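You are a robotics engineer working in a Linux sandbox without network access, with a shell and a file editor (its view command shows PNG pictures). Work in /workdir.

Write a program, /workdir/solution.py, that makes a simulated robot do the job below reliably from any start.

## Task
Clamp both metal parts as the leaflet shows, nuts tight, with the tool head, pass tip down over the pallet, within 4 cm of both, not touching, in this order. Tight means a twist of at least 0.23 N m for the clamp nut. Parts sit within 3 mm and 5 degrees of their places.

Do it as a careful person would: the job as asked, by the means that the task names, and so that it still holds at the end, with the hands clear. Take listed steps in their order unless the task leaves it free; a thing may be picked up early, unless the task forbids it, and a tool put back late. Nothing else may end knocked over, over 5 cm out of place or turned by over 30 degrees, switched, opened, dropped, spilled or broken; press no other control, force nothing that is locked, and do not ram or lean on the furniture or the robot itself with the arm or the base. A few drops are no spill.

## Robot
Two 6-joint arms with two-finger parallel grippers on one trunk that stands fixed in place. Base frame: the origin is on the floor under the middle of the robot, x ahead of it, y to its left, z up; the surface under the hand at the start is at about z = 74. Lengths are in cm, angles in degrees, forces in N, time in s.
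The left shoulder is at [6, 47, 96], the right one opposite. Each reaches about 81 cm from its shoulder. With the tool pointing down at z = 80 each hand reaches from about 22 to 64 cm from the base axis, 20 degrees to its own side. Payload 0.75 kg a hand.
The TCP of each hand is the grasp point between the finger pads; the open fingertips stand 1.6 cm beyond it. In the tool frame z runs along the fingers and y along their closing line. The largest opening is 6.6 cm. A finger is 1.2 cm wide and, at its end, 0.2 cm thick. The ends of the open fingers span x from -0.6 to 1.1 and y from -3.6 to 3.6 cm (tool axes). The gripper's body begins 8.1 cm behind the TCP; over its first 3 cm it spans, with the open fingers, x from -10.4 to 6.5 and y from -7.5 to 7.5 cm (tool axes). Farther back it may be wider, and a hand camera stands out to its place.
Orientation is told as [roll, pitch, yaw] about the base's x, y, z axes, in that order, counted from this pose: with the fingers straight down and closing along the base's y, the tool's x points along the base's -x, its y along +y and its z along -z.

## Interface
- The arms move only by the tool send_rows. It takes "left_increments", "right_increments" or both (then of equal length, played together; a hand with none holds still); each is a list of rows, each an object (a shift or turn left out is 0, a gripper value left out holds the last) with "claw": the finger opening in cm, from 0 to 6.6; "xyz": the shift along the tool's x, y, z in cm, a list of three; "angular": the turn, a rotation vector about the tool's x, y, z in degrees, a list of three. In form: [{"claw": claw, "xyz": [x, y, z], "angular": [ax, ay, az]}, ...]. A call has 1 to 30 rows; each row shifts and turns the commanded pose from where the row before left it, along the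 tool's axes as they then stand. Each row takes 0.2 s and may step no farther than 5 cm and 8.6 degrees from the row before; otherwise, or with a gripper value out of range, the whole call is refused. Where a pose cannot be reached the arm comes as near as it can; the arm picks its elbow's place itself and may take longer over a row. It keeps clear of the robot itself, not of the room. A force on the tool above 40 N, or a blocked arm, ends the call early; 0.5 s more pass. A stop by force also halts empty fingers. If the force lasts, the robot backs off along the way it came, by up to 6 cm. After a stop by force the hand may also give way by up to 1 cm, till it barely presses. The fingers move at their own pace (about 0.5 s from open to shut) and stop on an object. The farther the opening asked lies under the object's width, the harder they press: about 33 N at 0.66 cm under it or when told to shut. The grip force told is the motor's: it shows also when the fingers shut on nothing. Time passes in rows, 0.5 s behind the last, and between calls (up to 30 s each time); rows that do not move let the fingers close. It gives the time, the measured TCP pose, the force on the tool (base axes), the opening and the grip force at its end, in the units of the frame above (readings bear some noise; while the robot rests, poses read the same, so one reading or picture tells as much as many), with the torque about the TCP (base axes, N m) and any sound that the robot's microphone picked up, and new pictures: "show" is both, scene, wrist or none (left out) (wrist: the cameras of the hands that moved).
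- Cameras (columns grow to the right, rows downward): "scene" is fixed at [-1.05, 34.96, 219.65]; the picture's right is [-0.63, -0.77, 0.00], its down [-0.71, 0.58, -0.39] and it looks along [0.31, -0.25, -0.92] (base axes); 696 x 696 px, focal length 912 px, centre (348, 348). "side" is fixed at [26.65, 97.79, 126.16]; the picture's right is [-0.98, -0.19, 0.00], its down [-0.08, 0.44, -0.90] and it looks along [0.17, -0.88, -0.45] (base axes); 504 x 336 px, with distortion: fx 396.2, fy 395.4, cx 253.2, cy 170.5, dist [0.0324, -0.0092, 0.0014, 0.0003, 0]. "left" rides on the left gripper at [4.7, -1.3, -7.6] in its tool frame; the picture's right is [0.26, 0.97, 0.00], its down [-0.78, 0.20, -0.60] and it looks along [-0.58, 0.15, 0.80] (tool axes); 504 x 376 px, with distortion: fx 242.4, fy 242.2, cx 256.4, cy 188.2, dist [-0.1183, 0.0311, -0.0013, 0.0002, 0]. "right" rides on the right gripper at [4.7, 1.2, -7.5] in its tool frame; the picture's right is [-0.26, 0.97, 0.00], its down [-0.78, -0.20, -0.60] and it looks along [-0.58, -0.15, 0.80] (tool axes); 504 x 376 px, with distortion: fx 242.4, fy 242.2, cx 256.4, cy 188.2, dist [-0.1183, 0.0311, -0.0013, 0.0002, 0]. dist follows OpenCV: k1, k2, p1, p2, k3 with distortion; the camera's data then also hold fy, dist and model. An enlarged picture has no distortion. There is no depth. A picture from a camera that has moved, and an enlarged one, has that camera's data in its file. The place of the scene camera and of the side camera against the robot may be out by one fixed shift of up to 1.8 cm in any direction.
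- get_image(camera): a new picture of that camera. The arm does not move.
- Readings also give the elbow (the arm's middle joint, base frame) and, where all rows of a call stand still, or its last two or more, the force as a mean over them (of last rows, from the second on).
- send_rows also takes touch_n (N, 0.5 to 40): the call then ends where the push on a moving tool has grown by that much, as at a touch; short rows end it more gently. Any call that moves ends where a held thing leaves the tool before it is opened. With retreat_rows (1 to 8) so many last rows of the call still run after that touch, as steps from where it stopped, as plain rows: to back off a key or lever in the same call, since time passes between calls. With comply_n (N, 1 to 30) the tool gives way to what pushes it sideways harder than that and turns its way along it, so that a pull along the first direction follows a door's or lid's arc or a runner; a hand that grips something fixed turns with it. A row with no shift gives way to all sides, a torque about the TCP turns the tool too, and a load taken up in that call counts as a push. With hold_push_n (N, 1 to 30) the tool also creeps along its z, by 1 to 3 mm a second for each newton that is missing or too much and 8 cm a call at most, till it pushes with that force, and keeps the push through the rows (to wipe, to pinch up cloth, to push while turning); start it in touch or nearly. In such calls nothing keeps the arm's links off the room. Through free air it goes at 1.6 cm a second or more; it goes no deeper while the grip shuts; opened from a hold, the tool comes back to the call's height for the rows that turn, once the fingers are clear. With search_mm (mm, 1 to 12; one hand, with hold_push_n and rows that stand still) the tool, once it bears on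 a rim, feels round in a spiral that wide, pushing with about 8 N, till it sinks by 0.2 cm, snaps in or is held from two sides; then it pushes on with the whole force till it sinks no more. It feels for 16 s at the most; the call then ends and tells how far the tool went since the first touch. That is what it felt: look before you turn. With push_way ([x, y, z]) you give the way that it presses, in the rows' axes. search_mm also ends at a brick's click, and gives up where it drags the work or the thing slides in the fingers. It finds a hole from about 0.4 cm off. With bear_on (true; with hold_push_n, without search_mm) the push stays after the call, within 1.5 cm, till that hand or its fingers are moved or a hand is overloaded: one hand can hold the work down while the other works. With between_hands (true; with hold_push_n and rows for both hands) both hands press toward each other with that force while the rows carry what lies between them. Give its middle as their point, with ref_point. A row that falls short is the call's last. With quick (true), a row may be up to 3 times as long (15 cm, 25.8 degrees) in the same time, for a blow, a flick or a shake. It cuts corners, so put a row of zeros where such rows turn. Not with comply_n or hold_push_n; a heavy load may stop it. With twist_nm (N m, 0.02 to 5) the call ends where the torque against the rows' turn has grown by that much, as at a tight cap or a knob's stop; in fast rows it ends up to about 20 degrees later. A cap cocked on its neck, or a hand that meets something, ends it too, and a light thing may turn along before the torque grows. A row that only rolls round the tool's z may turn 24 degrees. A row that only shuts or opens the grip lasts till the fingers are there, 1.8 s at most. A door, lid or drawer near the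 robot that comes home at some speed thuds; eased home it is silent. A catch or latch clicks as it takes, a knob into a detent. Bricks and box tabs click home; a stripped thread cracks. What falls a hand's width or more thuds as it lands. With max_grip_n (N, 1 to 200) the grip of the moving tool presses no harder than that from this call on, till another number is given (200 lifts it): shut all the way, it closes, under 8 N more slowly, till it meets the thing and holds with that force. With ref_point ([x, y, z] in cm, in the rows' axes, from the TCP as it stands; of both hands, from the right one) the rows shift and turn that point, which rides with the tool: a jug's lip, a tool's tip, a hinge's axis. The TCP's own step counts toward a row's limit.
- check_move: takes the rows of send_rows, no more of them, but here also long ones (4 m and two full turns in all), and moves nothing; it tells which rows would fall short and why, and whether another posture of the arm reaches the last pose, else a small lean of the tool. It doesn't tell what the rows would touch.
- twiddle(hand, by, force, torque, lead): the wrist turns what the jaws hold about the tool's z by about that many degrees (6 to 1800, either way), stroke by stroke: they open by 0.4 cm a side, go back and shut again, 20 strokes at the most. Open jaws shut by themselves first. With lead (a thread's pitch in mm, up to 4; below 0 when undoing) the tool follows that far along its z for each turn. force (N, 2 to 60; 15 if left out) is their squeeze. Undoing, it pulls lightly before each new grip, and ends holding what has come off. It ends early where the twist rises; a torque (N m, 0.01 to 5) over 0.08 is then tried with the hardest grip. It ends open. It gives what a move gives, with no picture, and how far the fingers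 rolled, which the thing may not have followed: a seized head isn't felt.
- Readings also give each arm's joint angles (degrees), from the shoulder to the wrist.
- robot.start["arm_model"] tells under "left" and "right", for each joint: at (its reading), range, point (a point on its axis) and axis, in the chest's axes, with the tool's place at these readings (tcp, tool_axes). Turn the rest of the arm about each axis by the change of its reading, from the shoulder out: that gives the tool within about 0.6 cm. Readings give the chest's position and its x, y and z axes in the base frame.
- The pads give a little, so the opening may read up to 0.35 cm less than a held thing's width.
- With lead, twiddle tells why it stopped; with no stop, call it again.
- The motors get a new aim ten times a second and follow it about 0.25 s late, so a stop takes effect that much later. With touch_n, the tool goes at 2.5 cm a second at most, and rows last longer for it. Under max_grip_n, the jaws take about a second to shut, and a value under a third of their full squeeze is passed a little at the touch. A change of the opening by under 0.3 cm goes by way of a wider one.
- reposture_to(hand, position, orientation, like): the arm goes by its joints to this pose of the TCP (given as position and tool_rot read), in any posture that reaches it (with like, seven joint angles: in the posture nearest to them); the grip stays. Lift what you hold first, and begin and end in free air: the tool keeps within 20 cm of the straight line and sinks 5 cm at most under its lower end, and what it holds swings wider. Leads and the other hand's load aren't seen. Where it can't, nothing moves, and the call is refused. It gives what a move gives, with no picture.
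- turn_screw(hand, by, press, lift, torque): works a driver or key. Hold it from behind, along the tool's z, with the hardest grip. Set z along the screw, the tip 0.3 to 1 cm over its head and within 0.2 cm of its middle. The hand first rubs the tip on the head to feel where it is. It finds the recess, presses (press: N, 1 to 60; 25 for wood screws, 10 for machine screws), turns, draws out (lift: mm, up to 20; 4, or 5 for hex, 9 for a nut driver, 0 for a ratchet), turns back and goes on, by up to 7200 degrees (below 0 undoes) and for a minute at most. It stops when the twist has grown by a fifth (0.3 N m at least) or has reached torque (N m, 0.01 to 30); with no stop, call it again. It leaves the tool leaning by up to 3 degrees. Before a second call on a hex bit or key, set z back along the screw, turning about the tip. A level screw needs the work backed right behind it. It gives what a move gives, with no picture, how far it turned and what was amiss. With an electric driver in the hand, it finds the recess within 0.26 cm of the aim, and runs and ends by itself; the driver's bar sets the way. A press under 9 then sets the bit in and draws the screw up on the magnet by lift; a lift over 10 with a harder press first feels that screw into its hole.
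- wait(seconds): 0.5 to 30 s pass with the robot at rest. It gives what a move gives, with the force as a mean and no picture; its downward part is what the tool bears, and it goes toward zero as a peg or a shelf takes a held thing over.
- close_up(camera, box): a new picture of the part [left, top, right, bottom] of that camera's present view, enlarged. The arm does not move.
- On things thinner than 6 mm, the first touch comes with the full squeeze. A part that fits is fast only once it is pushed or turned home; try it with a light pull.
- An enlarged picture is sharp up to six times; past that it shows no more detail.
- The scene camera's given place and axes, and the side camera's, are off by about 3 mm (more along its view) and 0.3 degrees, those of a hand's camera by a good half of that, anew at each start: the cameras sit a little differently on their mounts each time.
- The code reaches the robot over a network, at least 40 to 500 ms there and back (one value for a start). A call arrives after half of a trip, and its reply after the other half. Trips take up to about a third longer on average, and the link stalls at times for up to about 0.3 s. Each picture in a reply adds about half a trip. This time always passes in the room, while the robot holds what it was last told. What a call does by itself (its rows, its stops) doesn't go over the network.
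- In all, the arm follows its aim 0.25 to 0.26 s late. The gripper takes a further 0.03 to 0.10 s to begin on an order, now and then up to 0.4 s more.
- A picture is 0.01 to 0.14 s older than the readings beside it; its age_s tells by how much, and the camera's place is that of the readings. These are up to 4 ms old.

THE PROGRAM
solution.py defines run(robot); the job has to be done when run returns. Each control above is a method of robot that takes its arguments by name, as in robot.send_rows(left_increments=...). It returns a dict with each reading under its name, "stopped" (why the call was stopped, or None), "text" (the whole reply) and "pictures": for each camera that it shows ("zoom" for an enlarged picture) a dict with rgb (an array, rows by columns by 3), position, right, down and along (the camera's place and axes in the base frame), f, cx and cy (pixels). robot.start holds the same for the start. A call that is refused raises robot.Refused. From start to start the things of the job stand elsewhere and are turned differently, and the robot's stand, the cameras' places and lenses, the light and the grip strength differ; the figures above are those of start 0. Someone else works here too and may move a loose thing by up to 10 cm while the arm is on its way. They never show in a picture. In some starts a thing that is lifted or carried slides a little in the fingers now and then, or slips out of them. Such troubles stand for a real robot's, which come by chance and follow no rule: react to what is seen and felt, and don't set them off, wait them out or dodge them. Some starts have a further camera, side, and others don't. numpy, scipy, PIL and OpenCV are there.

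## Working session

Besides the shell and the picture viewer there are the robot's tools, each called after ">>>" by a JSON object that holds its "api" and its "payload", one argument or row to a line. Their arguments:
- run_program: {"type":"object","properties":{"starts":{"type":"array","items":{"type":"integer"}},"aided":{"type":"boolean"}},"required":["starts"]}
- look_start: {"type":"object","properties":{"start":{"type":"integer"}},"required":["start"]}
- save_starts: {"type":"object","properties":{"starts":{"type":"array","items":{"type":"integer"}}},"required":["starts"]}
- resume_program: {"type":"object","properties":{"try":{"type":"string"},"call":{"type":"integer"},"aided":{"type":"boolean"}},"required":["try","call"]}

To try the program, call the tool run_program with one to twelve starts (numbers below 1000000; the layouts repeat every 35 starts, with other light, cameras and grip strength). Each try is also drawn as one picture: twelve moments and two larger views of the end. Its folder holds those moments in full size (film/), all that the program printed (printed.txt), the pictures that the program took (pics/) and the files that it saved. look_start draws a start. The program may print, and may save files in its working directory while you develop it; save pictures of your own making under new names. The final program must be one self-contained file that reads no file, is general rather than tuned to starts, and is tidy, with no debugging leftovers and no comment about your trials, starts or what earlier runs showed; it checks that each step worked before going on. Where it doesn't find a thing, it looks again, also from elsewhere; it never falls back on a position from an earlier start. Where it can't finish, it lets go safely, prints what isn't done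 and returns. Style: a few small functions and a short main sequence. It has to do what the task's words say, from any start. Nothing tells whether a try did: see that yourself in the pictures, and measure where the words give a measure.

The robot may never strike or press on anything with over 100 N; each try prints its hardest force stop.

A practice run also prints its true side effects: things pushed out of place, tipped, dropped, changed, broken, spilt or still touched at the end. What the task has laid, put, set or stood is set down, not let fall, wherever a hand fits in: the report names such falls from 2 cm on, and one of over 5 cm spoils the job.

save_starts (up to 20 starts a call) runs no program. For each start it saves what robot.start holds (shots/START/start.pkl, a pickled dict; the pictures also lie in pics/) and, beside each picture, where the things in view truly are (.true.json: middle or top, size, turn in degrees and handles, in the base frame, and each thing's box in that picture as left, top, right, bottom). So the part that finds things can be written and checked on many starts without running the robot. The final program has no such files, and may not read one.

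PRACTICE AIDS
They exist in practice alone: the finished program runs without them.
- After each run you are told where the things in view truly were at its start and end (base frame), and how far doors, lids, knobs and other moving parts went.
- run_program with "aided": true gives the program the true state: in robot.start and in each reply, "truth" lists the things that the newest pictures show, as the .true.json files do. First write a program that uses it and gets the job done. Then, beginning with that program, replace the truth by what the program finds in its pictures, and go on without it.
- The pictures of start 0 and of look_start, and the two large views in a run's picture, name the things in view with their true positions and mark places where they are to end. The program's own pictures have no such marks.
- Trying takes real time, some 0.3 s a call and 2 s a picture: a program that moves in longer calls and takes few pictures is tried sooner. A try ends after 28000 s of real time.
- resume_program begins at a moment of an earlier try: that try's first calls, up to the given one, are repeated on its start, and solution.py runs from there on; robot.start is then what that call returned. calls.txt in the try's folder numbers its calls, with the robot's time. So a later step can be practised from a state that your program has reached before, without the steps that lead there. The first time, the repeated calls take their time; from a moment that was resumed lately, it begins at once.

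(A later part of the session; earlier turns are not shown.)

```bash
cd /workdir; cat src/e_arm.py src/f_bench.py
```

```text
# ---------------------------------------------------------------- arms

UPPER_ARM, FOREARM, WRIST, CRANK = 30.59, 30.0, 19.97, 11.3
LIMITS = np.array([[-170, 170], [-100, 67], [34, 165], [-120, 120], [12, 122], [-170, 170]])
MOUNTS = {'left': pose((4.712, -1.251, -7.471)) @ turn(-31.168, -23.956, 72.464),
          'right': pose((4.727, 1.252, -7.599)) @ turn(-25.667, -33.353, 100.806)}
OPEN = 6.6


def tool_at(shoulder, joints):
    """The tool's pose. The joints: waist, shoulder, elbow, forearm roll, wrist pitch, twist."""
    waist, lift, bend, roll, pitch, twist = np.moveaxis(joints, -1, 0)
    elbow = pose(shoulder) @ turn(z=waist) @ turn(y=lift + CRANK - 90) @ shift(x=UPPER_ARM) @ turn(y=bend - CRANK)
    return elbow @ shift(x=FOREARM) @ turn(x=roll) @ turn(y=pitch) @ shift(x=WRIST) @ turn(x=twist) @ turn(y=90)


def posture(shoulder, tool):
    """The joints' angles, axes and places for a pose of the tool; beyond its reach the elbow is straight."""
    x, y, z = (axis(tool, k) for k in range(3))
    wrist = spot(tool) - WRIST * z
    arm = wrist - shoulder
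    span = length(arm)
    slope = np.arcsin(arm[..., 2] / span)
    upper, fore = (np.arccos(np.clip((a * a + span * span - b * b) / (2 * a * span), -1, 1))
                   for a, b in ((UPPER_ARM, FOREARM), (FOREARM, UPPER_ARM)))
    out = unit(arm * (1, 1, 0))
    side = np.cross(UP, out)
    forearm = out * np.cos(fore - slope)[..., None] - UP * np.sin(fore - slope)[..., None]
    joints = stack(heading(arm), 90 - CRANK - np.degrees(slope + upper), np.degrees(upper + fore) + CRANK,
                   np.degrees(np.arctan2(dot(z, side), -dot(z, np.cross(forearm, side)))), angle(z, forearm),
                   np.degrees(np.arctan2(dot(forearm, y), -dot(forearm, x))))
    axes = stack(UP, side, side, forearm, unit(np.cross(forearm, z)), z)
    return joints, axes, stack(shoulder, shoulder, wrist - FOREARM * forearm, wrist, wrist, wrist)


def read_pose(reply, side):
    rotation = Rotation.from_euler('xyz', reply[side + '_tool_rot'], degrees=True).as_matrix()
    return pose(reply[side + '_position'], rotation @ np.diag([-1.0, 1.0, -1.0]))


class Misreading:
    """How the hand truly lies against its reading. A Kalman filter learns it from views of the pallet.

    Its state: turns about the joints' axes at the tool, offsets of the joints, of the base and of the tool,
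    and a rest that holds only near the pose of the last view.
    """
    SPREAD = np.array([1, 1.5, 1.5, 3.5, 1.5, 1.5] + [0.3] * 6 + [2, 2, 0.4, 0.4, 0.4, 3]
                      + [0.15] * 3 + [0.3] * 3 + [0.15] * 3 + [0.4] * 3)
    MIDDLE = np.array([45.0, 0.0, 80.0])

    def __init__(self, shoulder):
        self.shoulder, self.last = shoulder, np.eye(4)
        self.state, self.doubt = np.zeros(30), np.diag(self.SPREAD ** 2)

    def nearness(self, read):
        return np.exp(-distance(read, self.last) / 25 - turn_between(read, self.last) / 90)

    def slopes(self, read, nearness):
        _, axes, points = posture(self.shoulder, read)
        swing = np.radians(np.cross(axes, spot(read)[..., None] - points, axis=-2))
        own, none = read[..., :3, :3], 0 * read[..., :3, :3]
        same = none + np.eye(3)
        lever = np.radians(np.cross(same, (spot(read) - self.MIDDLE)[..., None], axis=-2))
        near = same * np.asarray(nearness)[..., None, None]
        return np.block([[0 * axes, swing, same, lever, own, none, near, none],
                         [axes, axes, none, same, none, own, none, near]])

    def true(self, read):
        return about(spot(read), self.slopes(read, self.nearness(read)) @ self.state) @ read

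    def reading(self, true, rounds=3):
        read = true
        for _ in range(rounds):
            read = read @ inverse(self.true(read)) @ true
        return read

    def spread(self, read):
        """How unsure the true pose is: three shifts and three turns."""
        nearness = self.nearness(read)
        slopes = self.slopes(read, nearness)
        return np.sqrt(np.diag(slopes @ self.doubt @ slopes.T) + (1 - nearness ** 2) * self.SPREAD[24:] ** 2)

    def drop_base_offset(self):
        """Forget the base's offset along the table, and tell how all that was seen moves with that."""
        offset = self.state[12:18] * (1, 1, 0, 0, 0, 1)
        self.state[12:18] -= offset
        return inverse(about(self.MIDDLE, offset))

    def learn(self, read, true, information, pivot):
        """Take in that the hand truly lay there; the information is about its motion round the pivot."""
        keep = np.r_[np.ones(24), np.full(6, self.nearness(read))]
        self.state, self.last = self.state * keep, read
        self.doubt = self.doubt * np.outer(keep, keep) + np.diag((1 - keep ** 2) * self.SPREAD ** 2)
        believed = self.true(read)
        miss = np.r_[spot(true) - spot(believed), turn_of(true @ inverse(believed))]
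        carry = np.eye(6)
        carry[:3, 3:] = np.radians(np.cross(np.eye(3), pivot - spot(believed))).T
        noise = np.linalg.inv(carry.T @ information @ carry + 1e-3 * np.eye(6)) + np.diag([0.02] * 3 + [0.06] * 3) ** 2
        slopes = self.slopes(read, 1.0)
        gain = self.doubt @ slopes.T @ np.linalg.inv(slopes @ self.doubt @ slopes.T + noise)
        self.state, self.doubt = self.state + gain @ miss, self.doubt - gain @ slopes @ self.doubt


class Arm:
    """One arm with its gripper and camera. Poses given to it are true ones; aim and read are the robot's."""

    def __init__(self, robot, side):
        self.robot, self.side = robot, side
        self.sign = 1 if side == 'left' else -1
        self.shoulder = np.array([6.0, 47.0 * self.sign, 96.0])
        self.misreading, self.mount = Misreading(self.shoulder), MOUNTS[side]
        self.lens = robot.start['pictures'][side]
        self.take(robot.start)
        self.aim, self.slack = self.read, np.zeros(6)
        self.told_mount = inverse(self.read) @ camera_of(self.lens)

    def take(self, reply):
        self.reply, self.read = reply, read_pose(reply, self.side)
        self.width = reply[self.side + '_grip_width']

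    @property
    def tool(self):
        return self.misreading.true(self.read)

    def joints(self, read):
        return posture(self.shoulder, read)[0]

    def lag(self, joints, slack):
        """How far the joints trail their aims; slack runs from -1 to 1 with the way they last moved."""
        load = length((spot(tool_at(self.shoulder, joints)) - self.shoulder)[..., :2])[..., None] / 20 - 1.55
        bias = np.array([0, 0, 0.1, 0, -0.1, 0]) + load * np.array([0, -0.55, 0, 0, 0, 0])
        return bias + slack * (np.array([0.17, 0.8, 0.35, 0.08, 0.15, 0.08]) + load * np.array([0, 0.3, 0, 0, 0, 0]))

    def play(self, aims, claw=None, **options):
        """Send the arm through these aims. Tells why it stopped, if it did."""
        steps = []
        for before, after in zip([self.aim, *aims], aims):
            count = int(max(distance(before, after) / 4.8, turn_between(before, after) / 8.3)) + 1
            steps.extend(blend(before, after, np.arange(1, count + 1) / count))
        for first in range(0, len(steps), 30):
            batch = np.array(steps[first:first + 30])
            moves = inverse(np.array([self.aim, *batch[:-1]])) @ batch
            rows = [{'xyz': spot(move).tolist(), 'angular': turn_of(move).tolist()} for move in moves]
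            if claw is not None:
                rows[0]['claw'] = float(np.clip(claw, 0, OPEN))
            self.take(self.robot.send_rows(**{self.side + '_increments': rows}, **options))
            self.aim = batch[-1]
            if self.reply['stopped']:
                self.aim, self.slack = self.read, np.zeros(6)
                return self.reply['stopped']
        return None

    def follow(self, path, claw=None, pressing=False, **options):
        """Move along a path of readings, leading each joint by its friction."""
        joints = self.joints(np.array([self.read, *path]))
        joints[:, 2] = np.maximum(joints[:, 2], LIMITS[2, 0] - 6)
        marks, slacks = joints[0], []
        for now in joints[1:]:
            moved = np.abs(now - marks) > 0.07
            self.slack, marks = np.where(moved, np.sign(now - marks), self.slack), np.where(moved, now, marks)
            slacks.append(self.slack)
        aims = tool_at(self.shoulder, joints[1:] + self.lag(joints[1:], np.array(slacks)))
        stopped = self.play([*aims, aims[-1]], claw, **options)
        if not stopped and not pressing:
            self.resync()
        return stopped

    def resync(self):
        """With the hand in free air, its aim lies as far from its reading as the friction tells."""
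        joints = self.joints(self.read)
        self.aim = tool_at(self.shoulder, joints + self.lag(joints, self.slack))

    def grip(self, width, **options):
        self.play([self.aim] * 3, width, **options)

    def roll(self, strokes):
        """For each stroke set the fingers, then turn about the tool's axis. Tells the twist felt at the end."""
        rows = []
        for claw, degrees in strokes:
            count = int(abs(degrees) / 23.5) + 1
            rows += [{'claw': claw}] + [{'angular': [0, 0, degrees / count]}] * count + [{'xyz': [0, 0, 0]}] * 2
            self.aim = self.aim @ turn(z=degrees)
        self.take(self.robot.send_rows(**{self.side + '_increments': rows}))
        if self.reply['stopped']:
            self.aim = self.read
        return abs(dot(self.reply[self.side + '_wrist_torque'], axis(self.read, 2)))

    def swing(self, start, end, step=3.5):
        """Readings on the way that the joints take from one pose to another, the height changing evenly."""
        joints = self.joints(np.array([start, end]))
        shares = np.linspace(0, 1, 41)
        poses = tool_at(self.shoulder, joints[0] + np.outer(shares, joints[1] - joints[0]))
        pace = max(distance(poses[:-1], poses[1:]).max() / step, turn_between(poses[:-1], poses[1:]).max() / 7.5)
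        count = int(40 * pace) + 1
        shares = np.arange(1, count + 1) / count
        poses = tool_at(self.shoulder, joints[0] + np.outer(shares, joints[1] - joints[0]))
        poses[:, 2, 3] = start[2, 3] + shares * (end[2, 3] - start[2, 3])
        return poses

    def look(self, points=None, blockers=()):
        """A picture that these points fill, or the whole view."""
        size = np.array(self.lens['rgb'].shape[1::-1], float)
        low, high = np.zeros(2), size
        if points is not None:
            local = apply(inverse(self.tool @ self.mount), points)
            flat = local[:, :2] / np.maximum(local[:, 2:], 1)
            flat *= 1 + self.lens['dist'][0] * np.minimum(dot(flat, flat), 1)[:, None]
            pixels = np.clip(flat * self.lens['f'] + (self.lens['cx'], self.lens['cy']), 0, size)
            half = size / 2 * np.clip(np.max(np.ptp(pixels, axis=0) / size), 0.2, 1)
            low = np.clip((pixels.min(0) + pixels.max(0)) / 2 - half, 0, size - 2 * half)
            high = low + 2 * half
        picture = self.robot.close_up(camera=self.side, box=[int(c) for c in (*low, *high)])['pictures']['zoom']
        self.read = camera_of(picture) @ inverse(self.told_mount)
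        return View(picture, self.tool @ self.mount, [(hand_shape(self.width), self.tool, 0.1), *blockers])


# ---------------------------------------------------------------- the bench and moving over it

GRID = stack(np.arange(15, 100, 0.5)[:, None], np.arange(-80, 80, 0.5)[None], TABLE + BOARD / 2)


def on_grid(chart, points):
    """The values that a chart of GRID has at these points."""
    cells = np.clip(np.rint(2 * (points - GRID[0, 0])[..., :2]), 0, np.array(chart.shape) - 1).astype(int)
    return chart[cells[..., 0], cells[..., 1]]


class Relief:
    """The height of what stands on the table: finely for the fingers, and with more room for the rest."""
    CORNER, STEP, CELLS = np.array([10.0, -85.0]), 0.25, np.array([380, 680])

    def __init__(self, placed):
        self.height = np.full(self.CELLS, TABLE, np.float32)
        for shape, place in placed:
            for corners, planes in zip(shape.corners, shape.solids):
                self.add(apply(place, corners), planes @ inverse(place))
        self.fine, self.wide = (cv2.dilate(self.height, cv2.getStructuringElement(cv2.MORPH_ELLIPSE, (n, n)))
                                for n in (3, 11))
        self.sure = cv2.erode(self.height, np.ones((5, 5)))

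    def add(self, corners, planes):
        low, high = self.cell(corners.min(0)), self.cell(corners.max(0)) + 1
        xs, ys = (self.CORNER[k] + self.STEP * np.arange(low[k], high[k]) for k in (0, 1))
        rest = stack(xs[:, None], ys[None], 1) @ planes[:, [0, 1, 3]].T - 0.08
        ups = planes[:, 2]
        top = np.min(-rest[..., ups > 0.05] / ups[ups > 0.05], -1, initial=corners[:, 2].max())
        inside = (rest + top[..., None] * ups < 0.01).all(-1)
        patch = self.height[low[0]:high[0], low[1]:high[1]]
        patch[inside] = np.maximum(patch, top)[inside]

    def cell(self, points):
        return np.clip(np.rint((points[..., :2] - self.CORNER) / self.STEP).astype(int), 0, self.CELLS - 1)

    def level(self, point):
        """The height of the table or the board under a point."""
        return min(self.height[tuple(self.cell(point))], TABLE + BOARD)

    def over(self, points, layer):
        cells = self.cell(points)
        return points[..., 2] - layer[cells[..., 0], cells[..., 1]]

    def settling(self, points):
        """How far these points have to rise so that they neither float nor lie in the ground."""
        ground = np.minimum([self.sure, self.wide], TABLE + DECK)
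        return np.clip(0, *(-self.over(points, layer).min() for layer in ground))

    def clearance(self, tools, width):
        """How far the hand stands over what is under it."""
        return np.minimum(self.over(apply(tools, finger_points(width)), self.fine).min(-1),
                          self.over(apply(tools, body_points(width)), self.wide).min(-1) - 0.7)


def round_section(width, back, count):
    corners = finger_section(width, back)
    return np.linspace(corners, np.roll(corners, 1, axis=1), count, endpoint=False).reshape(-1, 3)


def finger_points(width):
    return np.vstack([round_section(width, back, 2 + (back > 2)) for back in (0, 0.5, 1.1, 1.8, 2.6, 3.5)])


def body_points(width):
    blocks = [(np.linspace(-2, 3.5, 3), np.linspace(-7.5, 7.5, 8), (-8.1,)), ((5, 6.5), (-3, -1, 1, 3), (-7.2, -10)),
              (np.linspace(-11, -4, 4), np.linspace(-4, 4, 5), (-10.2,)), ((-11, 4), (-4, 0, 4), (-14.2, -19))]
    return np.vstack([round_section(width, back, 2) for back in (5, 7)]
                     + [list(itertools.product(*block)) for block in blocks])


class Bench:
    """All that is known: the arms, the pallet's pose, the fixtures as shapes with poses, and the things.

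    floor is the fixtures' relief; table and bare chart the table's top and where that was seen bare; misses
    are the tool's poses in which a grasp failed.
    """

    def __init__(self, arms):
        self.arms, self.pallet, self.floor = arms, None, None
        self.fixtures, self.things, self.misses = [], [], []
        self.table, self.bare = np.zeros(GRID.shape[:2], np.uint8), np.zeros(GRID.shape[:2], bool)

    def loose(self, kind=None):
        return [thing for thing in self.things if kind in (None, thing.kind) and thing.place is not None and not thing.fitted]

    def placed(self, *without):
        return self.fixtures + [(thing.kind.shape, thing.place) for thing in self.things
                                if thing not in without and thing.place is not None]

    def blockers(self, margin, *without):
        return [(shape, place, margin) for shape, place in self.placed(*without) if shape is not PLATE]

    def relief(self, *without):
        return Relief(self.placed(*without))


def frame(centre, radius):
    """Points that frame a ball in a picture."""
    return centre + radius * np.vstack([np.eye(3), -np.eye(3)])


def stance(arm, point, lean=0.0, twist=0.0):
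    """The tool at a point, pointing down but for its lean away from the shoulder."""
    point = np.asarray(point, float)
    return pose(point) @ turn(z=heading(point - arm.shoulder)) @ turn(y=180 - lean) @ turn(z=twist)


def strain(arm, tools):
    """How awkward these poses are for the arm: nothing in the middle of its ranges, infinite out of them."""
    joints = arm.joints(arm.misreading.reading(tools, 1))
    room = np.minimum(joints - LIMITS[:, 0], LIMITS[:, 1] - joints)
    return np.where(room.min(-1) > 0, np.sum(np.maximum(1 - room / (10, 10, 20, 40, 20, 40), 0) ** 2, -1), np.inf)


def line(start, end, step):
    count = int(max(distance(start, end) / step, turn_between(start, end) / (2.2 * step))) + 1
    return blend(start, end, np.arange(1, count + 1) / count)


def raised(tool, height):
    return shift(z=max(0.0, height - tool[2, 3])) @ tool


def way_to(arm, goal, relief, load, width):
    """Readings on the way up, across and down to a goal, no higher than it takes to pass over all there is."""
    start, end = arm.read, arm.misreading.reading(goal)
    lowest = TABLE + 6.5 * (length((spot(end) - spot(start))[:2]) > 6)
    for height in np.arange(min(start[2, 3], end[2, 3]), 118, 1.0):
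        first, last = raised(start, height), raised(end, height)
        probe = arm.misreading.true(arm.swing(first, last, 1.5))
        points = apply(probe, np.vstack([finger_points(width), body_points(width), load]))
        if relief.over(points, relief.wide).min() > 1.2 and points[..., 2].min() > lowest:
            up = [*line(start, first, 3), first] if distance(start, first) > 0.1 else []
            down = [last, *line(last, end, 2.5)] if distance(last, end) > 0.1 else []
            return up, [*arm.swing(first, last), *down]
    raise Failed('there is no free way for the hand')


def travel(arm, goal, relief, load=np.zeros((0, 3)), claw=None):
    """Go to the goal over all that stands on the way, with a load's points in the hand or the fingers set anew."""
    width = arm.width
    for _ in range(3):
        up, onward = way_to(arm, goal, relief, load, max(width, claw or 0))
        if up and claw is not None and abs(claw - arm.width) > 0.2:
            stopped = arm.follow(up) or arm.follow(onward, claw)
        else:
            stopped = arm.follow(up + onward, claw)
        note('STOPPED', stopped) if stopped else None
        if len(load) and abs(arm.width - width) > 0.45:
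            raise Failed('the load slipped out')
        if not stopped:
            return
        arm.follow(line(arm.read, pose(3 * UP + 2 * unit(arm.shoulder - spot(arm.read))) @ arm.read, 1.0))
    raise Failed(f'the {arm.side} arm is stopped on its way')


def glide(arm, goal, step=0.6, by_wrist=None, **options):
    """Go straight to a goal close by.

    by_wrist is a point that is to get there by a tilt of the wrist, whose joints have the least friction.
    """
    if by_wrist is not None:
        wrist, there = (apply(tool, (0, 0, -WRIST)) for tool in (arm.tool, goal))
        tilt = np.degrees(np.cross(UP, wrist - there) / (there - by_wrist)[2])
        goal = about(by_wrist, np.r_[0, 0, 0, tilt / max(1, length(tilt) / 1.5)]) @ goal
    return arm.follow(line(arm.read, arm.misreading.reading(goal), step), **options)


def park(bench, arm):
    goal = stance(arm, (28, 52 * arm.sign, 100))
    if distance(arm.tool, goal) > 5:
        travel(arm, goal, bench.relief())


def take_turn(bench, arm):
    """Get the other arm out of this one's way."""
    for other in bench.arms:
        if other is not arm and other.tool[1, 3] * other.sign < 42:
            park(bench, other)


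def viewpoint(arm, point, reach, relief, twist=None, lean=None):
    """A pose from which the camera sees the point past the fingers, from this far and as steeply as it can."""
    leans, twists = (grid.ravel() for grid in np.meshgrid(np.arange(-25, 56, 5.0), np.arange(-135, 136, 15.0)))
    ray = arm.mount[:3, :3] @ unit([0, -0.45, 1])
    tools = stance(arm, point, leans, twists) @ pose(-spot(arm.mount) - reach * ray)
    cost = angle(tools[:, :3, :3] @ ray, -UP) / 20 if lean is None else np.abs(leans - lean) / 10
    cost += np.abs(twists - 15 * arm.sign) / 150 if twist is None else np.abs(twists - twist) / 20
    room = relief.over(apply(tools, np.vstack([finger_points(OPEN), body_points(OPEN)])), relief.wide).min(-1)
    cost += strain(arm, tools) + np.where(room > 2, 0, np.inf)
    return tools[cost.argmin()] if np.isfinite(cost.min()) else None
```

```bash
cd /workdir; cat src/g_pallet.py src/h_kinds.py src/i_plan.py
```

```text
# ---------------------------------------------------------------- finding the pallet and learning the hands

def fit_hand(arm):
    """Learn from a picture of the open fingers how the camera sits on the gripper."""
    shape = hand_shape(arm.width)
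    view = arm.look(apply(arm.tool, [(0, -4.6, 1.6), (0, 4.6, 1.6), (2, 0, -1)]))
    view.camera, view.blockers = arm.mount, []
    best = max((fit(shape, moved_in_view(view, np.eye(4), pixels, False), [view], [0.3] * 3 + [0.05] * 3, view.eye,
                    (8, 8, 6, 6, 4, 3, 2, 2, 1.5)) for _, pixels in best_shifts(shape, np.eye(4), view, 24, 3)),
               key=lambda found: found.support)
    if best.support > 0.6:
        arm.mount = inverse(best.place) @ arm.mount
    return best.support > 0.6


def fit_roughly_known(shape, place, view, spread, reach, reaches=REACHES):
    """Fit a shape that may show up to reach pixels from where it is expected."""
    seen = view.edges(shape, place)[0]
    if len(seen) < 12:
        return Fit(place, 0.0, 0)
    starts = [pixels for _, pixels in best_shifts(shape, place, view, reach, 2)] if reach else [np.zeros(2)]
    middle = pose(apply(place, seen.mean(0)))
    fits = [fit(shape, moved_in_view(view, middle, pixels) @ inverse(middle) @ place, [view], spread, spot(middle), reaches)
            for pixels in starts]
    best = max(fits, key=lambda found: found.support)
    best.pivot = spot(middle)
    return best


def find_pallet(view):
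    """The pallet's pose as this view tells it, from its pale deck; None unless its edges agree."""
    grid = stack(np.arange(20, 60, 0.5)[:, None], np.arange(-45, 45, 0.5)[None], TABLE + DECK)
    pale, seen = view.chart(np.log(view.rgb[..., ::2].min(-1).astype(np.float32) + 10), grid)
    if seen.sum() < 2000:
        return None
    signs = seen * np.tanh((pale - np.percentile(pale[seen], 40) - 0.4) / 0.15)
    place = find_slabs(signs, grid, (38.4, 13), range(0, 180, 3))[0][1] @ shift(z=-DECK)
    worse, better = sorted((fit_roughly_known(PALLET, place @ turn(z=yaw), view, [1.5] * 3 + [3] * 3, 14)
                            for yaw in (0, 180)), key=lambda found: found.support)
    clear = better.support > max(0.6, worse.support + 0.05) and better.count > 250
    return better.place if clear else None


def sight_pallet(bench, arm, held=None, points=None):
    """Look at the pallet and learn from that how the hand truly lies. Gives the view, or None if that failed."""
    view = arm.look(points, [blocker for blocker in bench.blockers(0.15) if blocker[0] is not PALLET]
                    + ([] if held is None else [(held.kind.shape, arm.tool @ held.grip, 0.25)]))
    spread, depth = arm.misreading.spread(arm.read), view.eye[2] - TABLE - DECK
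    off, turned = spread[:3].max(), spread[3:].max()
    off += depth * np.radians(turned)
    found = fit_roughly_known(PALLET, bench.pallet, view, [2 * off] * 3 + [2 * turned] * 3,
                              min(48, max(8, 2.5 * off * view.f / depth)))
    note('pallet', arm.side, found.support, found.count, spot(found.place) - spot(bench.pallet), turn_of(found.place @ inverse(bench.pallet)), view=view, items=[(PALLET, found.place)])
    if found.support < 0.5 or found.count < 60:
        return None
    before = arm.tool
    arm.misreading.learn(arm.read, bench.pallet @ inverse(found.place) @ before, found.information, found.pivot)
    change = arm.tool @ inverse(before)
    view.camera = change @ view.camera
    return view


def locate_pallet(bench):
    for arm, x in itertools.product(bench.arms, (42, 35, 50)):
        take_turn(bench, arm)
        goal = viewpoint(arm, (x, 0, TABLE + DECK), 38, bench.relief(), twist=-40 * arm.sign)
        if goal is None:
            continue
        travel(arm, goal, bench.relief())
        place = find_pallet(arm.look())
        if place is not None:
            bench.pallet = pose((*spot(place)[:2], TABLE)) @ turn(z=heading(axis(place, 0)))
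            bench.fixtures.append((PALLET, bench.pallet))
            return arm
    raise Failed('the pallet is not to be seen')


def learn_hand(bench, arm):
    """Show the pallet to the hand's camera from several sides."""
    take_turn(bench, arm)
    middle, along = apply(bench.pallet, (0, 0, DECK)), axis(bench.pallet, 0) * np.sign(axis(bench.pallet, 0)[1])
    hand_known, sightings = False, 0
    for out, reach, twist, lean in ((6, 34, -40, 0), (12, 28, 45, -10), (10, 26, -110, 10), (2, 26, -15, 30),
                                    (12, 22, 0, 0)):
        goal = viewpoint(arm, middle + out * arm.sign * along, reach, bench.relief(), twist * arm.sign, lean)
        if goal is not None:
            travel(arm, goal, bench.relief(), claw=OPEN)
            hand_known = hand_known or fit_hand(arm)
            sightings += hand_known and sight_pallet(bench, arm) is not None
    if sightings < 2:
        raise Failed(f'the {arm.side} camera does not make out the pallet')


# ---------------------------------------------------------------- the loose things and how to hold them

SPINS = turn(z=np.arange(0, 360, 15))
HALF_TURNS = turn(z=np.array([0, 180]))
PINCH = np.array([0.3, 0.0, 1.2])
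SLANTS = np.array([0, -8, 8, -16, 16, -24, 24])
SLANTED = about(PINCH, stack(0, 0, 0, SLANTS, 0, 0))


class Kind:
    """A kind of loose thing: its shape, the turns that leave it the same, how it can rest and be held.

    A hold is a point between the fingers, the width there, and how far the fingertips reach past the point;
    the best come first. Each gives a grasp for each lean. A grasp may begin aslant, as the fingers square it.
    """

    def __init__(self, name, shape, symmetries, rests, holds, leans):
        self.name, self.shape, self.symmetries = name, shape, symmetries
        self.round = len(symmetries) >= len(SPINS)
        self.points = np.vstack([shape.points, shape.extent()])[::3]
        low, high = shape.extent().min(0), shape.extent().max(0)
        self.middle, self.radius = (low + high) / 2, length(shape.extent() - (low + high) / 2).max()
        self.core = self.middle + 0.6 * (self.points - self.middle)
        self.rests = [self.resting(turn(y=tilt)) for tilt in rests]
        self.lies = np.array([turn(z=yaw) @ rest for rest in self.rests for yaw in self.yaws(rest)])
        grasps = [(pose(point) @ turn(y=180 + lean) @ turn(z=flip) @ shift(-PINCH[0], 0, bite - 1.6), width, rank ** 0.7)
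                  for rank, (point, width, bite) in enumerate(holds) for lean in leans
                  for flip in ((0,) if len(symmetries) > 1 else (0, 180))]
        grasps = [grasp for grasp in grasps if self.fits(grasp[0], grasp[1] + 0.5)]
        self.grasps, self.widths, ranks = (np.array(part) for part in zip(*grasps))
        fitting = [[self.fits(grasp @ slanted, width + 1) for slanted in SLANTED] for grasp, width, _ in grasps]
        self.costs = np.where(fitting, ranks[:, None] + (SLANTS / 10) ** 2, np.inf)

    def fits(self, grasp, opening):
        return self.shape.gap(apply(grasp, np.vstack([finger_points(opening), body_points(opening)]))).min() > 0

    def yaws(self, rest):
        """The headings, in steps, that make a difference to it as it rests like that."""
        if self.round and abs(rest[2, 2]) > 0.9:
            return [0]
        return range(0, 180 if len(self.symmetries) in (2, 2 * len(SPINS)) else 360, 15)

    def spread(self, place, off):
        """How far it may be from a pose at rest. Only long and lying things rest aslant."""
        return [off, off, 0.08, 0.4, 0.4, 8] if self.radius < 2.5 and abs(place[2, 2]) > 0.9 else [off, off, 0.15, 4, 4, 8]

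    def resting(self, turned):
        """The pose, turned like that, with its foot on the level of the origin and its middle over that."""
        middle = apply(turned, self.middle)
        return shift(-middle[0], -middle[1], -apply(turned, self.shape.extent())[:, 2].min()) @ turned


def strap_holds(*places):
    return [((x, 0, z), 2.4, bite) for z, bite in ((0.6, 0.25), (0.9, 0.15)) for x in places]


ANY_LEAN, UPRIGHT = np.arange(-180, 180, 7.5), np.arange(-52.5, 53, 7.5)
PIN = Kind('dowel pin', pin_shape(), np.vstack([SPINS, shift(z=2.6) @ turn(y=180) @ SPINS]), (0, 90),
           [((0, 0, 2.0), 1.2, 0.25)], np.arange(-90, 91, 7.5))
POST = Kind('heel post', post_shape(), SPINS, (0, 90, 180), [((0, 0, 1.9), 2.2, 0.3), ((0, 0, 0.5), 1.0, 0.2)], ANY_LEAN)
NUT = Kind('clamp nut', nut_shape(), SPINS, (0, 90, 180), [((0, 0, 2.0), 2.8, 0.5), ((0, 0, 0.6), 1.7, 0.3)], ANY_LEAN)
HUB = Kind('hub blank', hub_shape(), SPINS, (0,), [((0, 0, 2.6), 5.2, 0.5)], UPRIGHT)
INSERT = Kind('tread insert', insert_shape(), HALF_TURNS, (0,), [((x, 0, 1.3), 5.4, 0.5) for x in (0, -1, 1)], UPRIGHT)
LONG = Kind('long strap', strap_shape(4.1), np.eye(4)[None], (0,), strap_holds(-0.6, -2.6, 1.1), UPRIGHT)
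SHORT = Kind('short strap', strap_shape(2.9), HALF_TURNS, (0,), strap_holds(0, -1.2, 1.2), UPRIGHT)
TOOL = Kind('tool head', tool_shape(), SPINS, (90,), [((0, 0, 8.95), 4.6, 0.8)], ANY_LEAN)
PARTS = (PIN, POST, NUT, HUB, INSERT, LONG, SHORT)
STOCK = {PIN: 2, POST: 2, NUT: 3, HUB: 1, INSERT: 1, LONG: 2, SHORT: 1, TOOL: 1}


@dataclass(eq=False)
class Thing:
    """A thing of the job, and how well it was made out.

    While it is held it has no place but a grip, its pose in the hand, with the fingers' width and the pose that it
    was taken from.
    """
    kind: Kind
    place: np.ndarray
    likeness: float = 1.0
    fitted: bool = False
    grip: np.ndarray = None
    width: float = None
    source: np.ndarray = None

    @property
    def middle(self):
        return apply(self.place, self.kind.middle)


@dataclass(eq=False)
class Seat:
    """Where a thing belongs, in the pallet's frame, and how far above that it first meets its hole or pin."""
    kind: Kind
    place: np.ndarray
    entry: float


def seats():
    """The places on the pallet, in the leaflet's order."""
    strap = DECK + LEDGE
    return ([Seat(PIN, shift(x, 0, DECK - 1.4), 1.4) for x in PIN_HOLES]
            + [Seat(INSERT, shift(INSERT_MIDDLE, 0, DECK), 1.2), Seat(HUB, shift(HUB_PIN, 0, DECK), 1.2)]
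            + [Seat(POST, shift(x, 0, DECK - 1.2), 1.2) for x in POST_HOLES]
            + [Seat(kind, shift(x, 0, strap) @ turn(z=yaw), STUD_TOP - strap)
               for kind, x, yaw in zip((LONG, SHORT, LONG), STUDS, (0, 0, 180))]
            + [Seat(NUT, shift(x, 0, THREAD_START), STUD_TOP - THREAD_START) for x in STUDS])


# ---------------------------------------------------------------- choosing hands, grasps and stops on the way

MOVE_COST = 3.0


def tool_costs(arm, tools, widths, relief, rise=4.0, most_lean=56):
    """How bad each of these poses is for taking or leaving a thing, with a straight rise above it."""
    costs = np.full(len(tools), np.inf)
    lean, slant = angle(axis(tools, 2), -UP), np.abs(90 - angle(axis(tools, 1), UP))
    span = length(apply(tools, (0, 0, -WRIST)) - arm.shoulder)
    chosen = np.flatnonzero((lean < most_lean) & (slant < 36) & (span < UPPER_ARM + FOREARM + 1))
    if not len(chosen):
        return costs
    costs[chosen] = np.maximum(strain(arm, tools[chosen]), strain(arm, shift(z=rise) @ tools[chosen]))
    sight = angle(tools[:, :3, :3] @ unit(PINCH - spot(arm.mount)), -UP)
    costs += (lean / 32) ** 2 + (slant / 14) ** 2 + (np.maximum(sight - 35, 0) / 40) ** 2
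    for width in np.unique(widths):
        chosen = np.flatnonzero(np.isfinite(costs) & (widths == width))
        tight, wide = (relief.clearance(tools[chosen], min(width + more, OPEN)) for more in (0.6, 1.8))
        room = relief.over(apply(tools[chosen], body_points(width)), relief.wide).min(-1)
        costs[chosen] += np.select([tight < -0.6, tight < 0], [np.inf, 4 - 40 * tight]) + 1.5 * (wide < 0)
        costs[chosen] += np.clip(2.2 - room, 0, 2) ** 2 + np.abs(arm.joints(tools[chosen])[:, 5]) / 600
    return costs


@dataclass
class Goal:
    """The poses that a thing is to be brought to in one grasp, the free rise over them, and the most lean."""
    places: list
    rise: float = 4.0
    most_lean: float = 56


def leaving_costs(bench, kind, goal, relief):
    """For each arm and grasp: the least cost of holding the thing at the goal."""
    widths = np.repeat(kind.widths, len(kind.symmetries))
    costs = [np.max([tool_costs(arm, (place @ kind.symmetries @ kind.grasps[:, None]).reshape(-1, 4, 4), widths,
                                relief, goal.rise, goal.most_lean) for place in goal.places], 0) for arm in bench.arms]
    return np.reshape(costs, (-1, len(kind.symmetries))).min(1)


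def taking_costs(bench, thing, relief):
    """For each arm and grasp: the least cost of taking the thing where it lies, and the tool's pose for that."""
    kind = thing.kind
    tools = thing.place @ kind.symmetries @ kind.grasps[:, None, None] @ SLANTED[:, None]
    tools = tools.reshape(len(kind.grasps), -1, 4, 4)
    widths = np.repeat(kind.widths, tools.shape[1])
    costs = np.repeat(kind.costs, len(kind.symmetries), 1)
    for missed in bench.misses:
        if length(spot(missed) - thing.middle) < kind.radius + 3:
            costs += 3 * np.exp(-(turn_between(missed, tools) / 30) ** 2 - (distance(missed, tools) / 2) ** 2)
    costs = np.vstack([costs + tool_costs(arm, tools.reshape(-1, 4, 4), widths, relief).reshape(costs.shape)
                       for arm in bench.arms])
    return costs.min(1), tools[np.arange(len(costs)) % len(tools), costs.argmin(1)]


def free_spots(bench, relief, radius, middle=(38, 0), count=10):
    """Roomy spots on the table or on a board, first those near the middle."""
    cells = np.stack(np.meshgrid(*map(np.arange, relief.CELLS), indexing='ij'), -1)
    points = np.dstack([relief.CORNER + relief.STEP * cells, relief.height])
    bare = on_grid(cv2.morphologyEx(bench.bare.astype(np.uint8), cv2.MORPH_CLOSE, np.ones((7, 7))) & bench.table, points)
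    flats = (bare & (np.abs(relief.height - level) < 0.2) for level in (TABLE, TABLE + BOARD))
    room = sum(cv2.distanceTransform(flat, cv2.DIST_L2, 5) for flat in flats)[::2, ::2].ravel() * relief.STEP
    points = points[::2, ::2].reshape(-1, 3)
    worth = np.minimum(room - radius, 3) - length((points[:, :2] - middle) * (0.12, 0.2))
    worth[(room < radius + 0.8) | (points[:, 0] > 64) | (np.abs(points[:, 1]) > 60)] = -np.inf
    spots = []
    while len(spots) < count and np.isfinite(worth.max()):
        spots.append(points[worth.argmax()])
        worth[length(points - spots[-1]) < 3.5 + len(spots)] = -np.inf
    return spots


def stopovers(bench, kind, relief, lying, *where):
    """Poses in which the thing can be put down to be taken up anew."""
    return [pose(point) @ turn(z=yaw) @ rest for point in free_spots(bench, relief, min(kind.radius, 5), *where)
            for rest in kind.rests[:2 if lying else 1] for yaw in kind.yaws(rest)[::2]
            if relief.over(apply(pose(point) @ turn(z=yaw) @ rest, kind.points), relief.wide).min() > -0.1]


@dataclass
class Move:
    """One carry: the arm, the tool's pose for taking, the width it grips, and the stopover (None for the goal)."""
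    cost: float
    arm: Arm
    tool: np.ndarray
    width: float
    stopover: np.ndarray


def plan_move(bench, thing, goal):
    """The first carry of the cheapest series that brings the thing to the goal."""
    kind, relief = thing.kind, bench.relief(thing)
    thing.place = shift(z=bench.floor.settling(apply(thing.place, kind.points))) @ thing.place
    taking, tools = taking_costs(bench, thing, relief)
    onward = leaving_costs(bench, kind, goal, relief)
    targets = [None] * len(onward)
    if (taking + onward).min() > MOVE_COST + taking.min() + onward.min():
        upright = (thing.place @ kind.symmetries)[:, 2, 2].max() > 0.8
        poses = stopovers(bench, kind, relief, not upright)
        costs = np.reshape([leaving_costs(bench, kind, Goal([place]), relief) for place in poses], (-1, len(onward)))
        for _ in range(3 if poses else 0):
            via = costs + (costs + np.tile(kind.costs[:, 0], 2) + onward).min(1)[:, None] + MOVE_COST
            targets = [poses[k] if better else old
                       for k, better, old in zip(via.argmin(0), via.min(0) < onward, targets)]
            onward = np.minimum(onward, via.min(0))
    best = np.argmin(taking + onward)
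    return Move((taking + onward)[best], bench.arms[best // len(kind.grasps)], tools[best],
                kind.widths[best % len(kind.grasps)], targets[best])


def seat_goal(bench, seat):
    return Goal([bench.pallet @ seat.place], seat.entry + 3, 47)


def pass_goal(bench):
    """The tool head's poses just over the two metal parts."""
    return Goal([bench.pallet @ shift(x, 0, DECK + 3.8 + 1.4) for x in (INSERT_MIDDLE, HUB_PIN)], 3, 85)
```

```bash
cd /workdir; cat src/d_view.py; cat dev.py ed.py build.py mont.py
```

```text
# ---------------------------------------------------------------- pictures and fitting

class View:
    """A picture without distortion, where its camera stood, and the things that stood in the way."""

    def __init__(self, picture, camera, blockers=()):
        self.camera, self.blockers = camera, list(blockers)
        self.f, self.centre = picture['f'], np.array([picture['cx'], picture['cy']]) - 0.5
        self.rgb = picture['rgb']
        self.size = np.array(self.rgb.shape[1::-1])
        light = np.log(self.rgb.astype(np.float32) + 14)
        red, green, blue = cv2.split(light)
        self.tones = cv2.GaussianBlur(cv2.merge([(red + green + blue) / 3, red - blue, green - (red + blue) / 2]),
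                                      (0, 0), 0.7)

    @property
    def eye(self):
        return self.camera[:3, 3]

    def within(self, frame):
        """The same view, with all its poses told in this frame."""
        view, back = copy.copy(self), inverse(frame)
        view.camera = back @ self.camera
        view.blockers = [(shape, back @ place, margin) for shape, place, margin in self.blockers]
        return view

    def scaled(self, factor):
        view = copy.copy(self)
        view.f, view.centre = self.f * factor, (self.centre + 0.5) * factor - 0.5
        view.size = np.ceil(self.size * factor).astype(int)
        return view

    def centred(self, point, size):
        """The same camera with a square picture of about this size round a point."""
        view = copy.copy(self)
        view.size = np.full(2, int(size) // 2 * 2 + 1)
        view.centre = self.centre - self.project(point) + view.size // 2
        return view

    def project(self, points):
        local = apply(inverse(self.camera), points)
        return self.centre + self.f * local[..., :2] / np.maximum(local[..., 2:], 1e-3)

    def on_level(self, pixels, z):
        """Where the rays through these pixels come down to the height z."""
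        flat = (np.asarray(pixels, float) - self.centre) / self.f
        rays = np.concatenate([flat, np.ones_like(flat[..., :1])], -1) @ self.camera[:3, :3].T
        return self.eye + rays * (z - self.eye[2]) / np.minimum(rays[..., 2:], -1e-3)

    def sample(self, image, pixels):
        grid = np.ascontiguousarray(pixels, np.float32).reshape(len(pixels), -1, 2)
        values = cv2.remap(image, grid, None, cv2.INTER_LINEAR, borderMode=cv2.BORDER_REPLICATE)
        return values.reshape(pixels.shape[:-1] + image.shape[2:])

    def sees(self, points):
        pixels = self.project(points)
        seen = ((pixels > 2) & (pixels < self.size - 3)).all(1)
        for shape, place, margin in self.blockers:
            back = inverse(place)
            seen[seen] = ~shape.hides(apply(back, points[seen]), apply(back, self.eye), margin)
        return seen

    def outline(self, shape, place, mask=None):
        """A mask of the pixels that the shape covers: 2 on the tops of its solids, 1 on their sides."""
        mask = np.zeros(self.size[::-1], np.uint8) if mask is None else mask
        for points in sorted((apply(place, corners) for corners in shape.corners), key=lambda solid: solid[:, 2].max()):
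            if ((points - self.eye) @ axis(self.camera, 2)).min() > 0.3:
                upper = points[points[:, 2] > points[:, 2].min() + 0.3 * np.ptp(points[:, 2])]
                for value, part in ((1, points), (2, upper)):
                    pixels = np.clip(self.project(part), -4000, 4000)
                    cv2.fillConvexPoly(mask, cv2.convexHull(np.round(pixels).astype(np.int32)), value)
        return mask

    def open_pixels(self, margin):
        """A mask of the pixels that nothing known stands before."""
        mask = np.zeros(self.size[::-1], np.uint8)
        for shape, place, _ in self.blockers:
            self.outline(shape, place, mask)
        return (cv2.dilate(mask, np.ones((2 * margin + 1,) * 2)) == 0).astype(np.uint8)

    def chart(self, image, grid):
        """The image's values at a grid of points, and which of them it shows."""
        pixels = self.project(grid)
        inside = ((pixels > 1) & (pixels < self.size - 2)).all(-1)
        return self.sample(image, pixels), inside & (self.sample(self.open_pixels(6), pixels) > 0)

    def edges(self, shape, place):
        """The shape's edge points that show here: in the shape's frame, as pixels, and their normals."""
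        points, tangents = shape.edges(apply(inverse(place), self.eye))
        seen = self.sees(apply(place, points))
        points, tangents = points[seen], tangents[seen]
        pixels = self.project(apply(place, points))
        along = unit(self.project(apply(place, points + 0.01 * tangents)) - pixels)
        return points, pixels, along[:, ::-1] * (1, -1)

    def steps(self, pixels, normals, reach):
        """How clearly an edge lies across each normal, at whole pixels from -reach to reach along it."""
        offsets = np.arange(-reach - 1, reach + 2)[None, :, None]
        line = pixels[:, None] + offsets * normals[:, None]
        side = (normals[:, ::-1] * (1.2, -1.2))[:, None]
        left, middle, right = (self.sample(self.tones, line + k * side) for k in (-1, 0, 1))
        mean = (left + middle + right) / 3
        across = np.linalg.norm(mean[:, 2:] - mean[:, :-2], axis=2) / 2
        lengthwise = np.linalg.norm((right - left)[:, 1:-1], axis=2) / 2.4
        return across * across ** 2 / (across ** 2 + 2 * lengthwise ** 2 + 1e-9)

    def nearest_edges(self, pixels, normals, reach):
        """For each normal: the offset of the likeliest edge on it, and how clear that edge is (0 to 1)."""
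        steps = self.steps(pixels, normals, int(reach) + 2)
        before, here, after = steps[:, :-2], steps[:, 1:-1], steps[:, 2:]
        offsets = np.arange(here.shape[1]) - here.shape[1] // 2
        offsets = offsets + 0.5 * (after - before) / np.maximum(2 * here - before - after, 1e-6)
        clear = np.where((here >= before) & (here > after), here ** 2 / (here ** 2 + FAINT ** 2), 0)
        best = np.argmax(clear * here ** 0.3 * np.exp(-(offsets / reach) ** 2), axis=1)
        rows = np.arange(len(best))
        return np.clip(offsets[rows, best], -reach - 2, reach + 2), clear[rows, best]


FAINT = 0.025
REACHES, WIDE_REACHES = (8, 6, 4, 3, 2, 2, 1.5, 1.5), (16, 12, 9, 7, 5, 4, 3, 2.5, 2, 2)


def camera_of(picture):
    axes = np.column_stack([picture['right'], picture['down'], picture['along']])
    return pose(picture['position'], Rotation.from_matrix(axes).as_matrix())


@dataclass
class Fit:
    """A shape's fitted pose, the share of its edge points that found an edge, and their number."""
    place: np.ndarray
    support: float
    count: int
    information: np.ndarray = None
    pivot: np.ndarray = None


def fit(shape, place, views, spread, pivot=None, reaches=REACHES):
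    """Move the shape till its edges lie on those in the views.

    spread tells how far it may be off: three shifts and three turns about the pivot, in base axes.
    """
    pivot = place[:3, 3] if pivot is None else pivot
    prior = np.diag(1 / np.asarray(spread, float) ** 2)
    motion, information = np.zeros(6), np.zeros((6, 6))
    for reach in reaches:
        moved = about(pivot, motion) @ place
        rows = [edge_rows(shape, moved, view, pivot + motion[:3], reach) for view in views]
        slopes, offsets, clear = (np.concatenate(part) for part in zip(*rows))
        if len(offsets) < 6:
            return Fit(place, 0.0, len(offsets), information)
        step = np.zeros(6)
        trust = min(1.0, 60 / len(offsets)) / (0.25 * reach) ** 2
        for _ in range(4):
            weights = trust * clear / (1 + ((offsets - slopes @ step) / (0.5 * reach)) ** 2) ** 2
            information = (slopes.T * weights) @ slopes
            step = np.linalg.solve(information + prior, slopes.T @ (weights * offsets) - prior @ motion)
        motion += step
    support = np.mean(clear * np.exp(-((offsets - slopes @ step) / 1.2) ** 2))
    return Fit(about(pivot, motion) @ place, support, len(offsets), information)


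def edge_rows(shape, place, view, pivot, reach):
    """For each edge point: how a motion shifts it along its normal, how far off its edge is, and how clear."""
    points, pixels, normals = view.edges(shape, place)
    if not len(points):
        return np.zeros((0, 6)), np.zeros(0), np.zeros(0)
    points = apply(place, points)
    depth = (points - view.eye) @ view.camera[:3, 2]
    slant = -(normals * (pixels - view.centre)).sum(1) / view.f
    pull = np.c_[normals, slant] @ view.camera[:3, :3].T * (view.f / depth)[:, None]
    return (np.c_[pull, np.radians(np.cross(points - pivot, pull))], *view.nearest_edges(pixels, normals, reach))


def edge_scores(view, spots, normals, stride):
    """How well edges with these normals lie on the picture's, for each column of spots, to within stride pixels."""
    smooth = cv2.GaussianBlur(view.tones, (0, 0), 0.7 * stride)
    gx, gy = (view.sample(cv2.Sobel(smooth, cv2.CV_32F, *order, scale=stride / 8), spots) for order in ((1, 0), (0, 1)))
    across = ((gx * normals[:, None, :1] + gy * normals[:, None, 1:]) ** 2).sum(2)
    total = (gx ** 2 + gy ** 2).sum(2)
    return ((2 * across - total) / (total + (1.5 * FAINT) ** 2)).mean(0)


def some_edges(shape, place, view):
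    edges = view.edges(shape, place)
    return [part[::max(1, len(part) // 200)] for part in edges]


def best_shifts(shape, place, view, reach, count=1):
    """The shifts in the picture, up to reach pixels, that lay the shape's edges best on the picture's."""
    _, pixels, normals = some_edges(shape, place, view)
    if len(pixels) < 6:
        return []
    stride = max(1.0, reach / 16)
    line = np.arange(-reach, reach + 0.1, stride)
    shifts = np.stack(np.meshgrid(line, line), -1).reshape(-1, 2)
    score = edge_scores(view, pixels[:, None] + shifts, normals, stride).reshape(len(line), -1).astype(np.float32)
    peaks = np.flatnonzero(score == cv2.dilate(score, np.ones((5, 5))))
    return [(score.flat[k], shifts[k]) for k in peaks[np.argsort(-score.flat[peaks])][:count]]


def best_move(shape, place, view, moves):
    """The score and the pose after that one of the moves which lays the shape's edges best on the picture's."""
    points, _, normals = some_edges(shape, place, view)
    if len(points) < 6:
        return -1, place
    scores = edge_scores(view, view.project(np.swapaxes(apply(moves @ place, points), 0, 1)), normals, 5)
    return scores.max(), moves[scores.argmax()] @ place


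def moved_in_view(view, place, pixels, level=True):
    """The pose moved so that it shows shifted by these pixels: along its level, or else across the view."""
    there = view.project(spot(place)) + pixels
    if level:
        return pose(view.on_level(there, place[2, 3]), place[:3, :3])
    depth = (spot(place) - view.eye) @ axis(view.camera, 2)
    return pose(view.camera[:3, :2] @ pixels * depth / view.f) @ place


def find_slabs(signs, grid, size, yaws):
    """Where a rectangle of this size lies best on the pluses of a chart, with minuses round it. Best first."""
    step = grid[1, 0, 0] - grid[0, 0, 0]
    line = np.arange(-24, 24.01, step)
    found = []
    for yaw in yaws:
        local = np.abs(apply(turn(z=-yaw), stack(line[:, None], line[None], 0)))[..., :2]
        outside = np.max(local - np.array(size) / 2, -1)
        kernel = np.select([outside < 0, outside < 3], [1, -1]).astype(np.float32)
        score = cv2.filter2D(signs.astype(np.float32), -1, kernel, borderType=cv2.BORDER_CONSTANT)
        best = np.unravel_index(score.argmax(), score.shape)
        found.append((score[best] / np.abs(kernel).sum(), pose(grid[best]) @ turn(z=yaw)))
    return sorted(found, key=lambda item: -item[0])
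import pickle,cv2,numpy as np
from mont import mont
from scipy.spatial.transform import Rotation as Rot
def proj(p,X):
    d=np.asarray(X)-p['position'];z=d@p['along']
    return np.stack([p['cx']-.5+p['f']*(d@p['right'])/z,p['cy']-.5+p['f']*(d@p['down'])/z],-1)
def rectify(p,o,ex,ey,xr,yr,res):
    xs=np.arange(xr[0],xr[1],res);ys=np.arange(yr[1],yr[0],-res)
    X=np.asarray(o)+xs[None,:,None]*ex+ys[:,None,None]*ey
    uv=proj(p,X).astype(np.float32)
    return cv2.remap(p['rgb'][:,:,::-1],uv[...,0],uv[...,1],cv2.INTER_LINEAR)
def grid(im,xr,yr,res,step=1):
    im=im.copy()
    for x in np.arange(np.ceil(xr[0]),xr[1],step):
        u=int(round((x-xr[0])/res));cv2.line(im,(u,0),(u,10),(0,0,255),1);cv2.putText(im,f'{x:g}',(u-6,22),0,.35,(0,0,255),1)
    for y in np.arange(np.ceil(yr[0]),yr[1],step):
        v=int(round((yr[1]-y)/res));cv2.line(im,(0,v),(10,v),(0,0,255),1);cv2.putText(im,f'{y:g}',(12,v+4),0,.35,(0,0,255),1)
    return im
import glob as _g
def load(*names):
    import builtins,sys
    g=sys._getframe(1).f_globals
    for f in sorted(_g.glob('/workdir/src/[a-y]_*.py')):
        if not names or f.split('/')[-1][0] in names: exec(compile(open(f).read(),f,'exec'),g)
    if 'publish' in g: g['publish']()
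def draw(v,items,k=1,col=(0,255,0),im=None,r=8):
    if im is None: im=cv2.resize(v.rgb[:,:,::-1],None,fx=k,fy=k,interpolation=cv2.INTER_CUBIC)
    for sh,pl in items:
        for p in v.edges(sh,pl)[1]: cv2.circle(im,tuple(int(round(c)) for c in ((p+.5)*k-.5)*16),r,col,-1,cv2.LINE_AA,4)
    return im

def loadview(path):
    import sys
    d=pickle.load(open(path,'rb'));V=sys.modules['sol'].View;sh=lambda s:sys.modules['sol'].all_shapes()[s] if isinstance(s,int) else s
    v=V(dict(rgb=cv2.imdecode(d['png'],1),f=d['f'],cx=d['centre'][0]+.5,cy=d['centre'][1]+.5),d['camera'],[(sh(s),p,m) for s,p,m in d['blockers']])
    v.items=[(sh(s),p) for s,p in d['items']];v.words=d['words'];return v
def calls(run):
    out=[];f=open(run+'/calls.pkl','rb')
    while 1:
        try: out.append(pickle.load(f))
        except EOFError: return out
def truth_of(s):
    import json
    th={}
    for cam in ('scene','side','left','right'):
        try: t=json.load(open(f'/workdir/shots/{s%35}/pics/000_{cam}.true.json'))['things']
        except Exception as e: continue
        for o in t: th[(o['name'],tuple(o['centre']))]=o
    return list(th.values())
def sub(f,*pairs):
    f='/workdir/src/'+f+'.py' if '.' not in f else f
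    s=open(f).read()
    for a,b in zip(pairs[::2],pairs[1::2]):
        assert a in s,(f,a)
        s=s.replace(a,b)
    open(f,'w').write(s)
def between(f,a,b,new):
    f='/workdir/src/'+f+'.py' if '.' not in f else f
    s=open(f).read();i=s.index(a);j=s.index(b,i+1) if b else len(s)
    open(f,'w').write(s[:i]+new+s[j:])
import sys,glob
parts=[open(f).read() for f in sorted(glob.glob('/workdir/src/[a-y]_*.py'))]
for f in sys.argv[1:]: parts.append('\n\n'+open(f).read())
open('/workdir/solution.py','w').write(''.join(parts))
compile(''.join(parts),'solution.py','exec')
print(sum(p.count('\n') for p in parts),'lines')
import sys,cv2,numpy as np
def mont(files,out,cols=3,scale=1.0,labels=True):
    ims=[]
    for f in files:
        im=cv2.imread(f) if isinstance(f,str) else f
        if scale!=1: im=cv2.resize(im,None,fx=scale,fy=scale,interpolation=cv2.INTER_AREA if scale<1 else cv2.INTER_CUBIC)
        if labels and isinstance(f,str): cv2.putText(im,f.split('/')[-1][:-4],(4,14),0,.5,(0,255,255),1)
        ims.append(im)
    h=max(i.shape[0] for i in ims);w=max(i.shape[1] for i in ims)
    rows=(len(ims)+cols-1)//cols
    M=np.zeros((h*rows,w*cols,3),np.uint8)
    for k,i in enumerate(ims): M[k//cols*h:k//cols*h+i.shape[0],k%cols*w:k%cols*w+i.shape[1]]=i
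    cv2.imwrite(out,M)
if __name__=='__main__':
    mont(sys.argv[4:],sys.argv[1],int(sys.argv[2]),float(sys.argv[3]))
```

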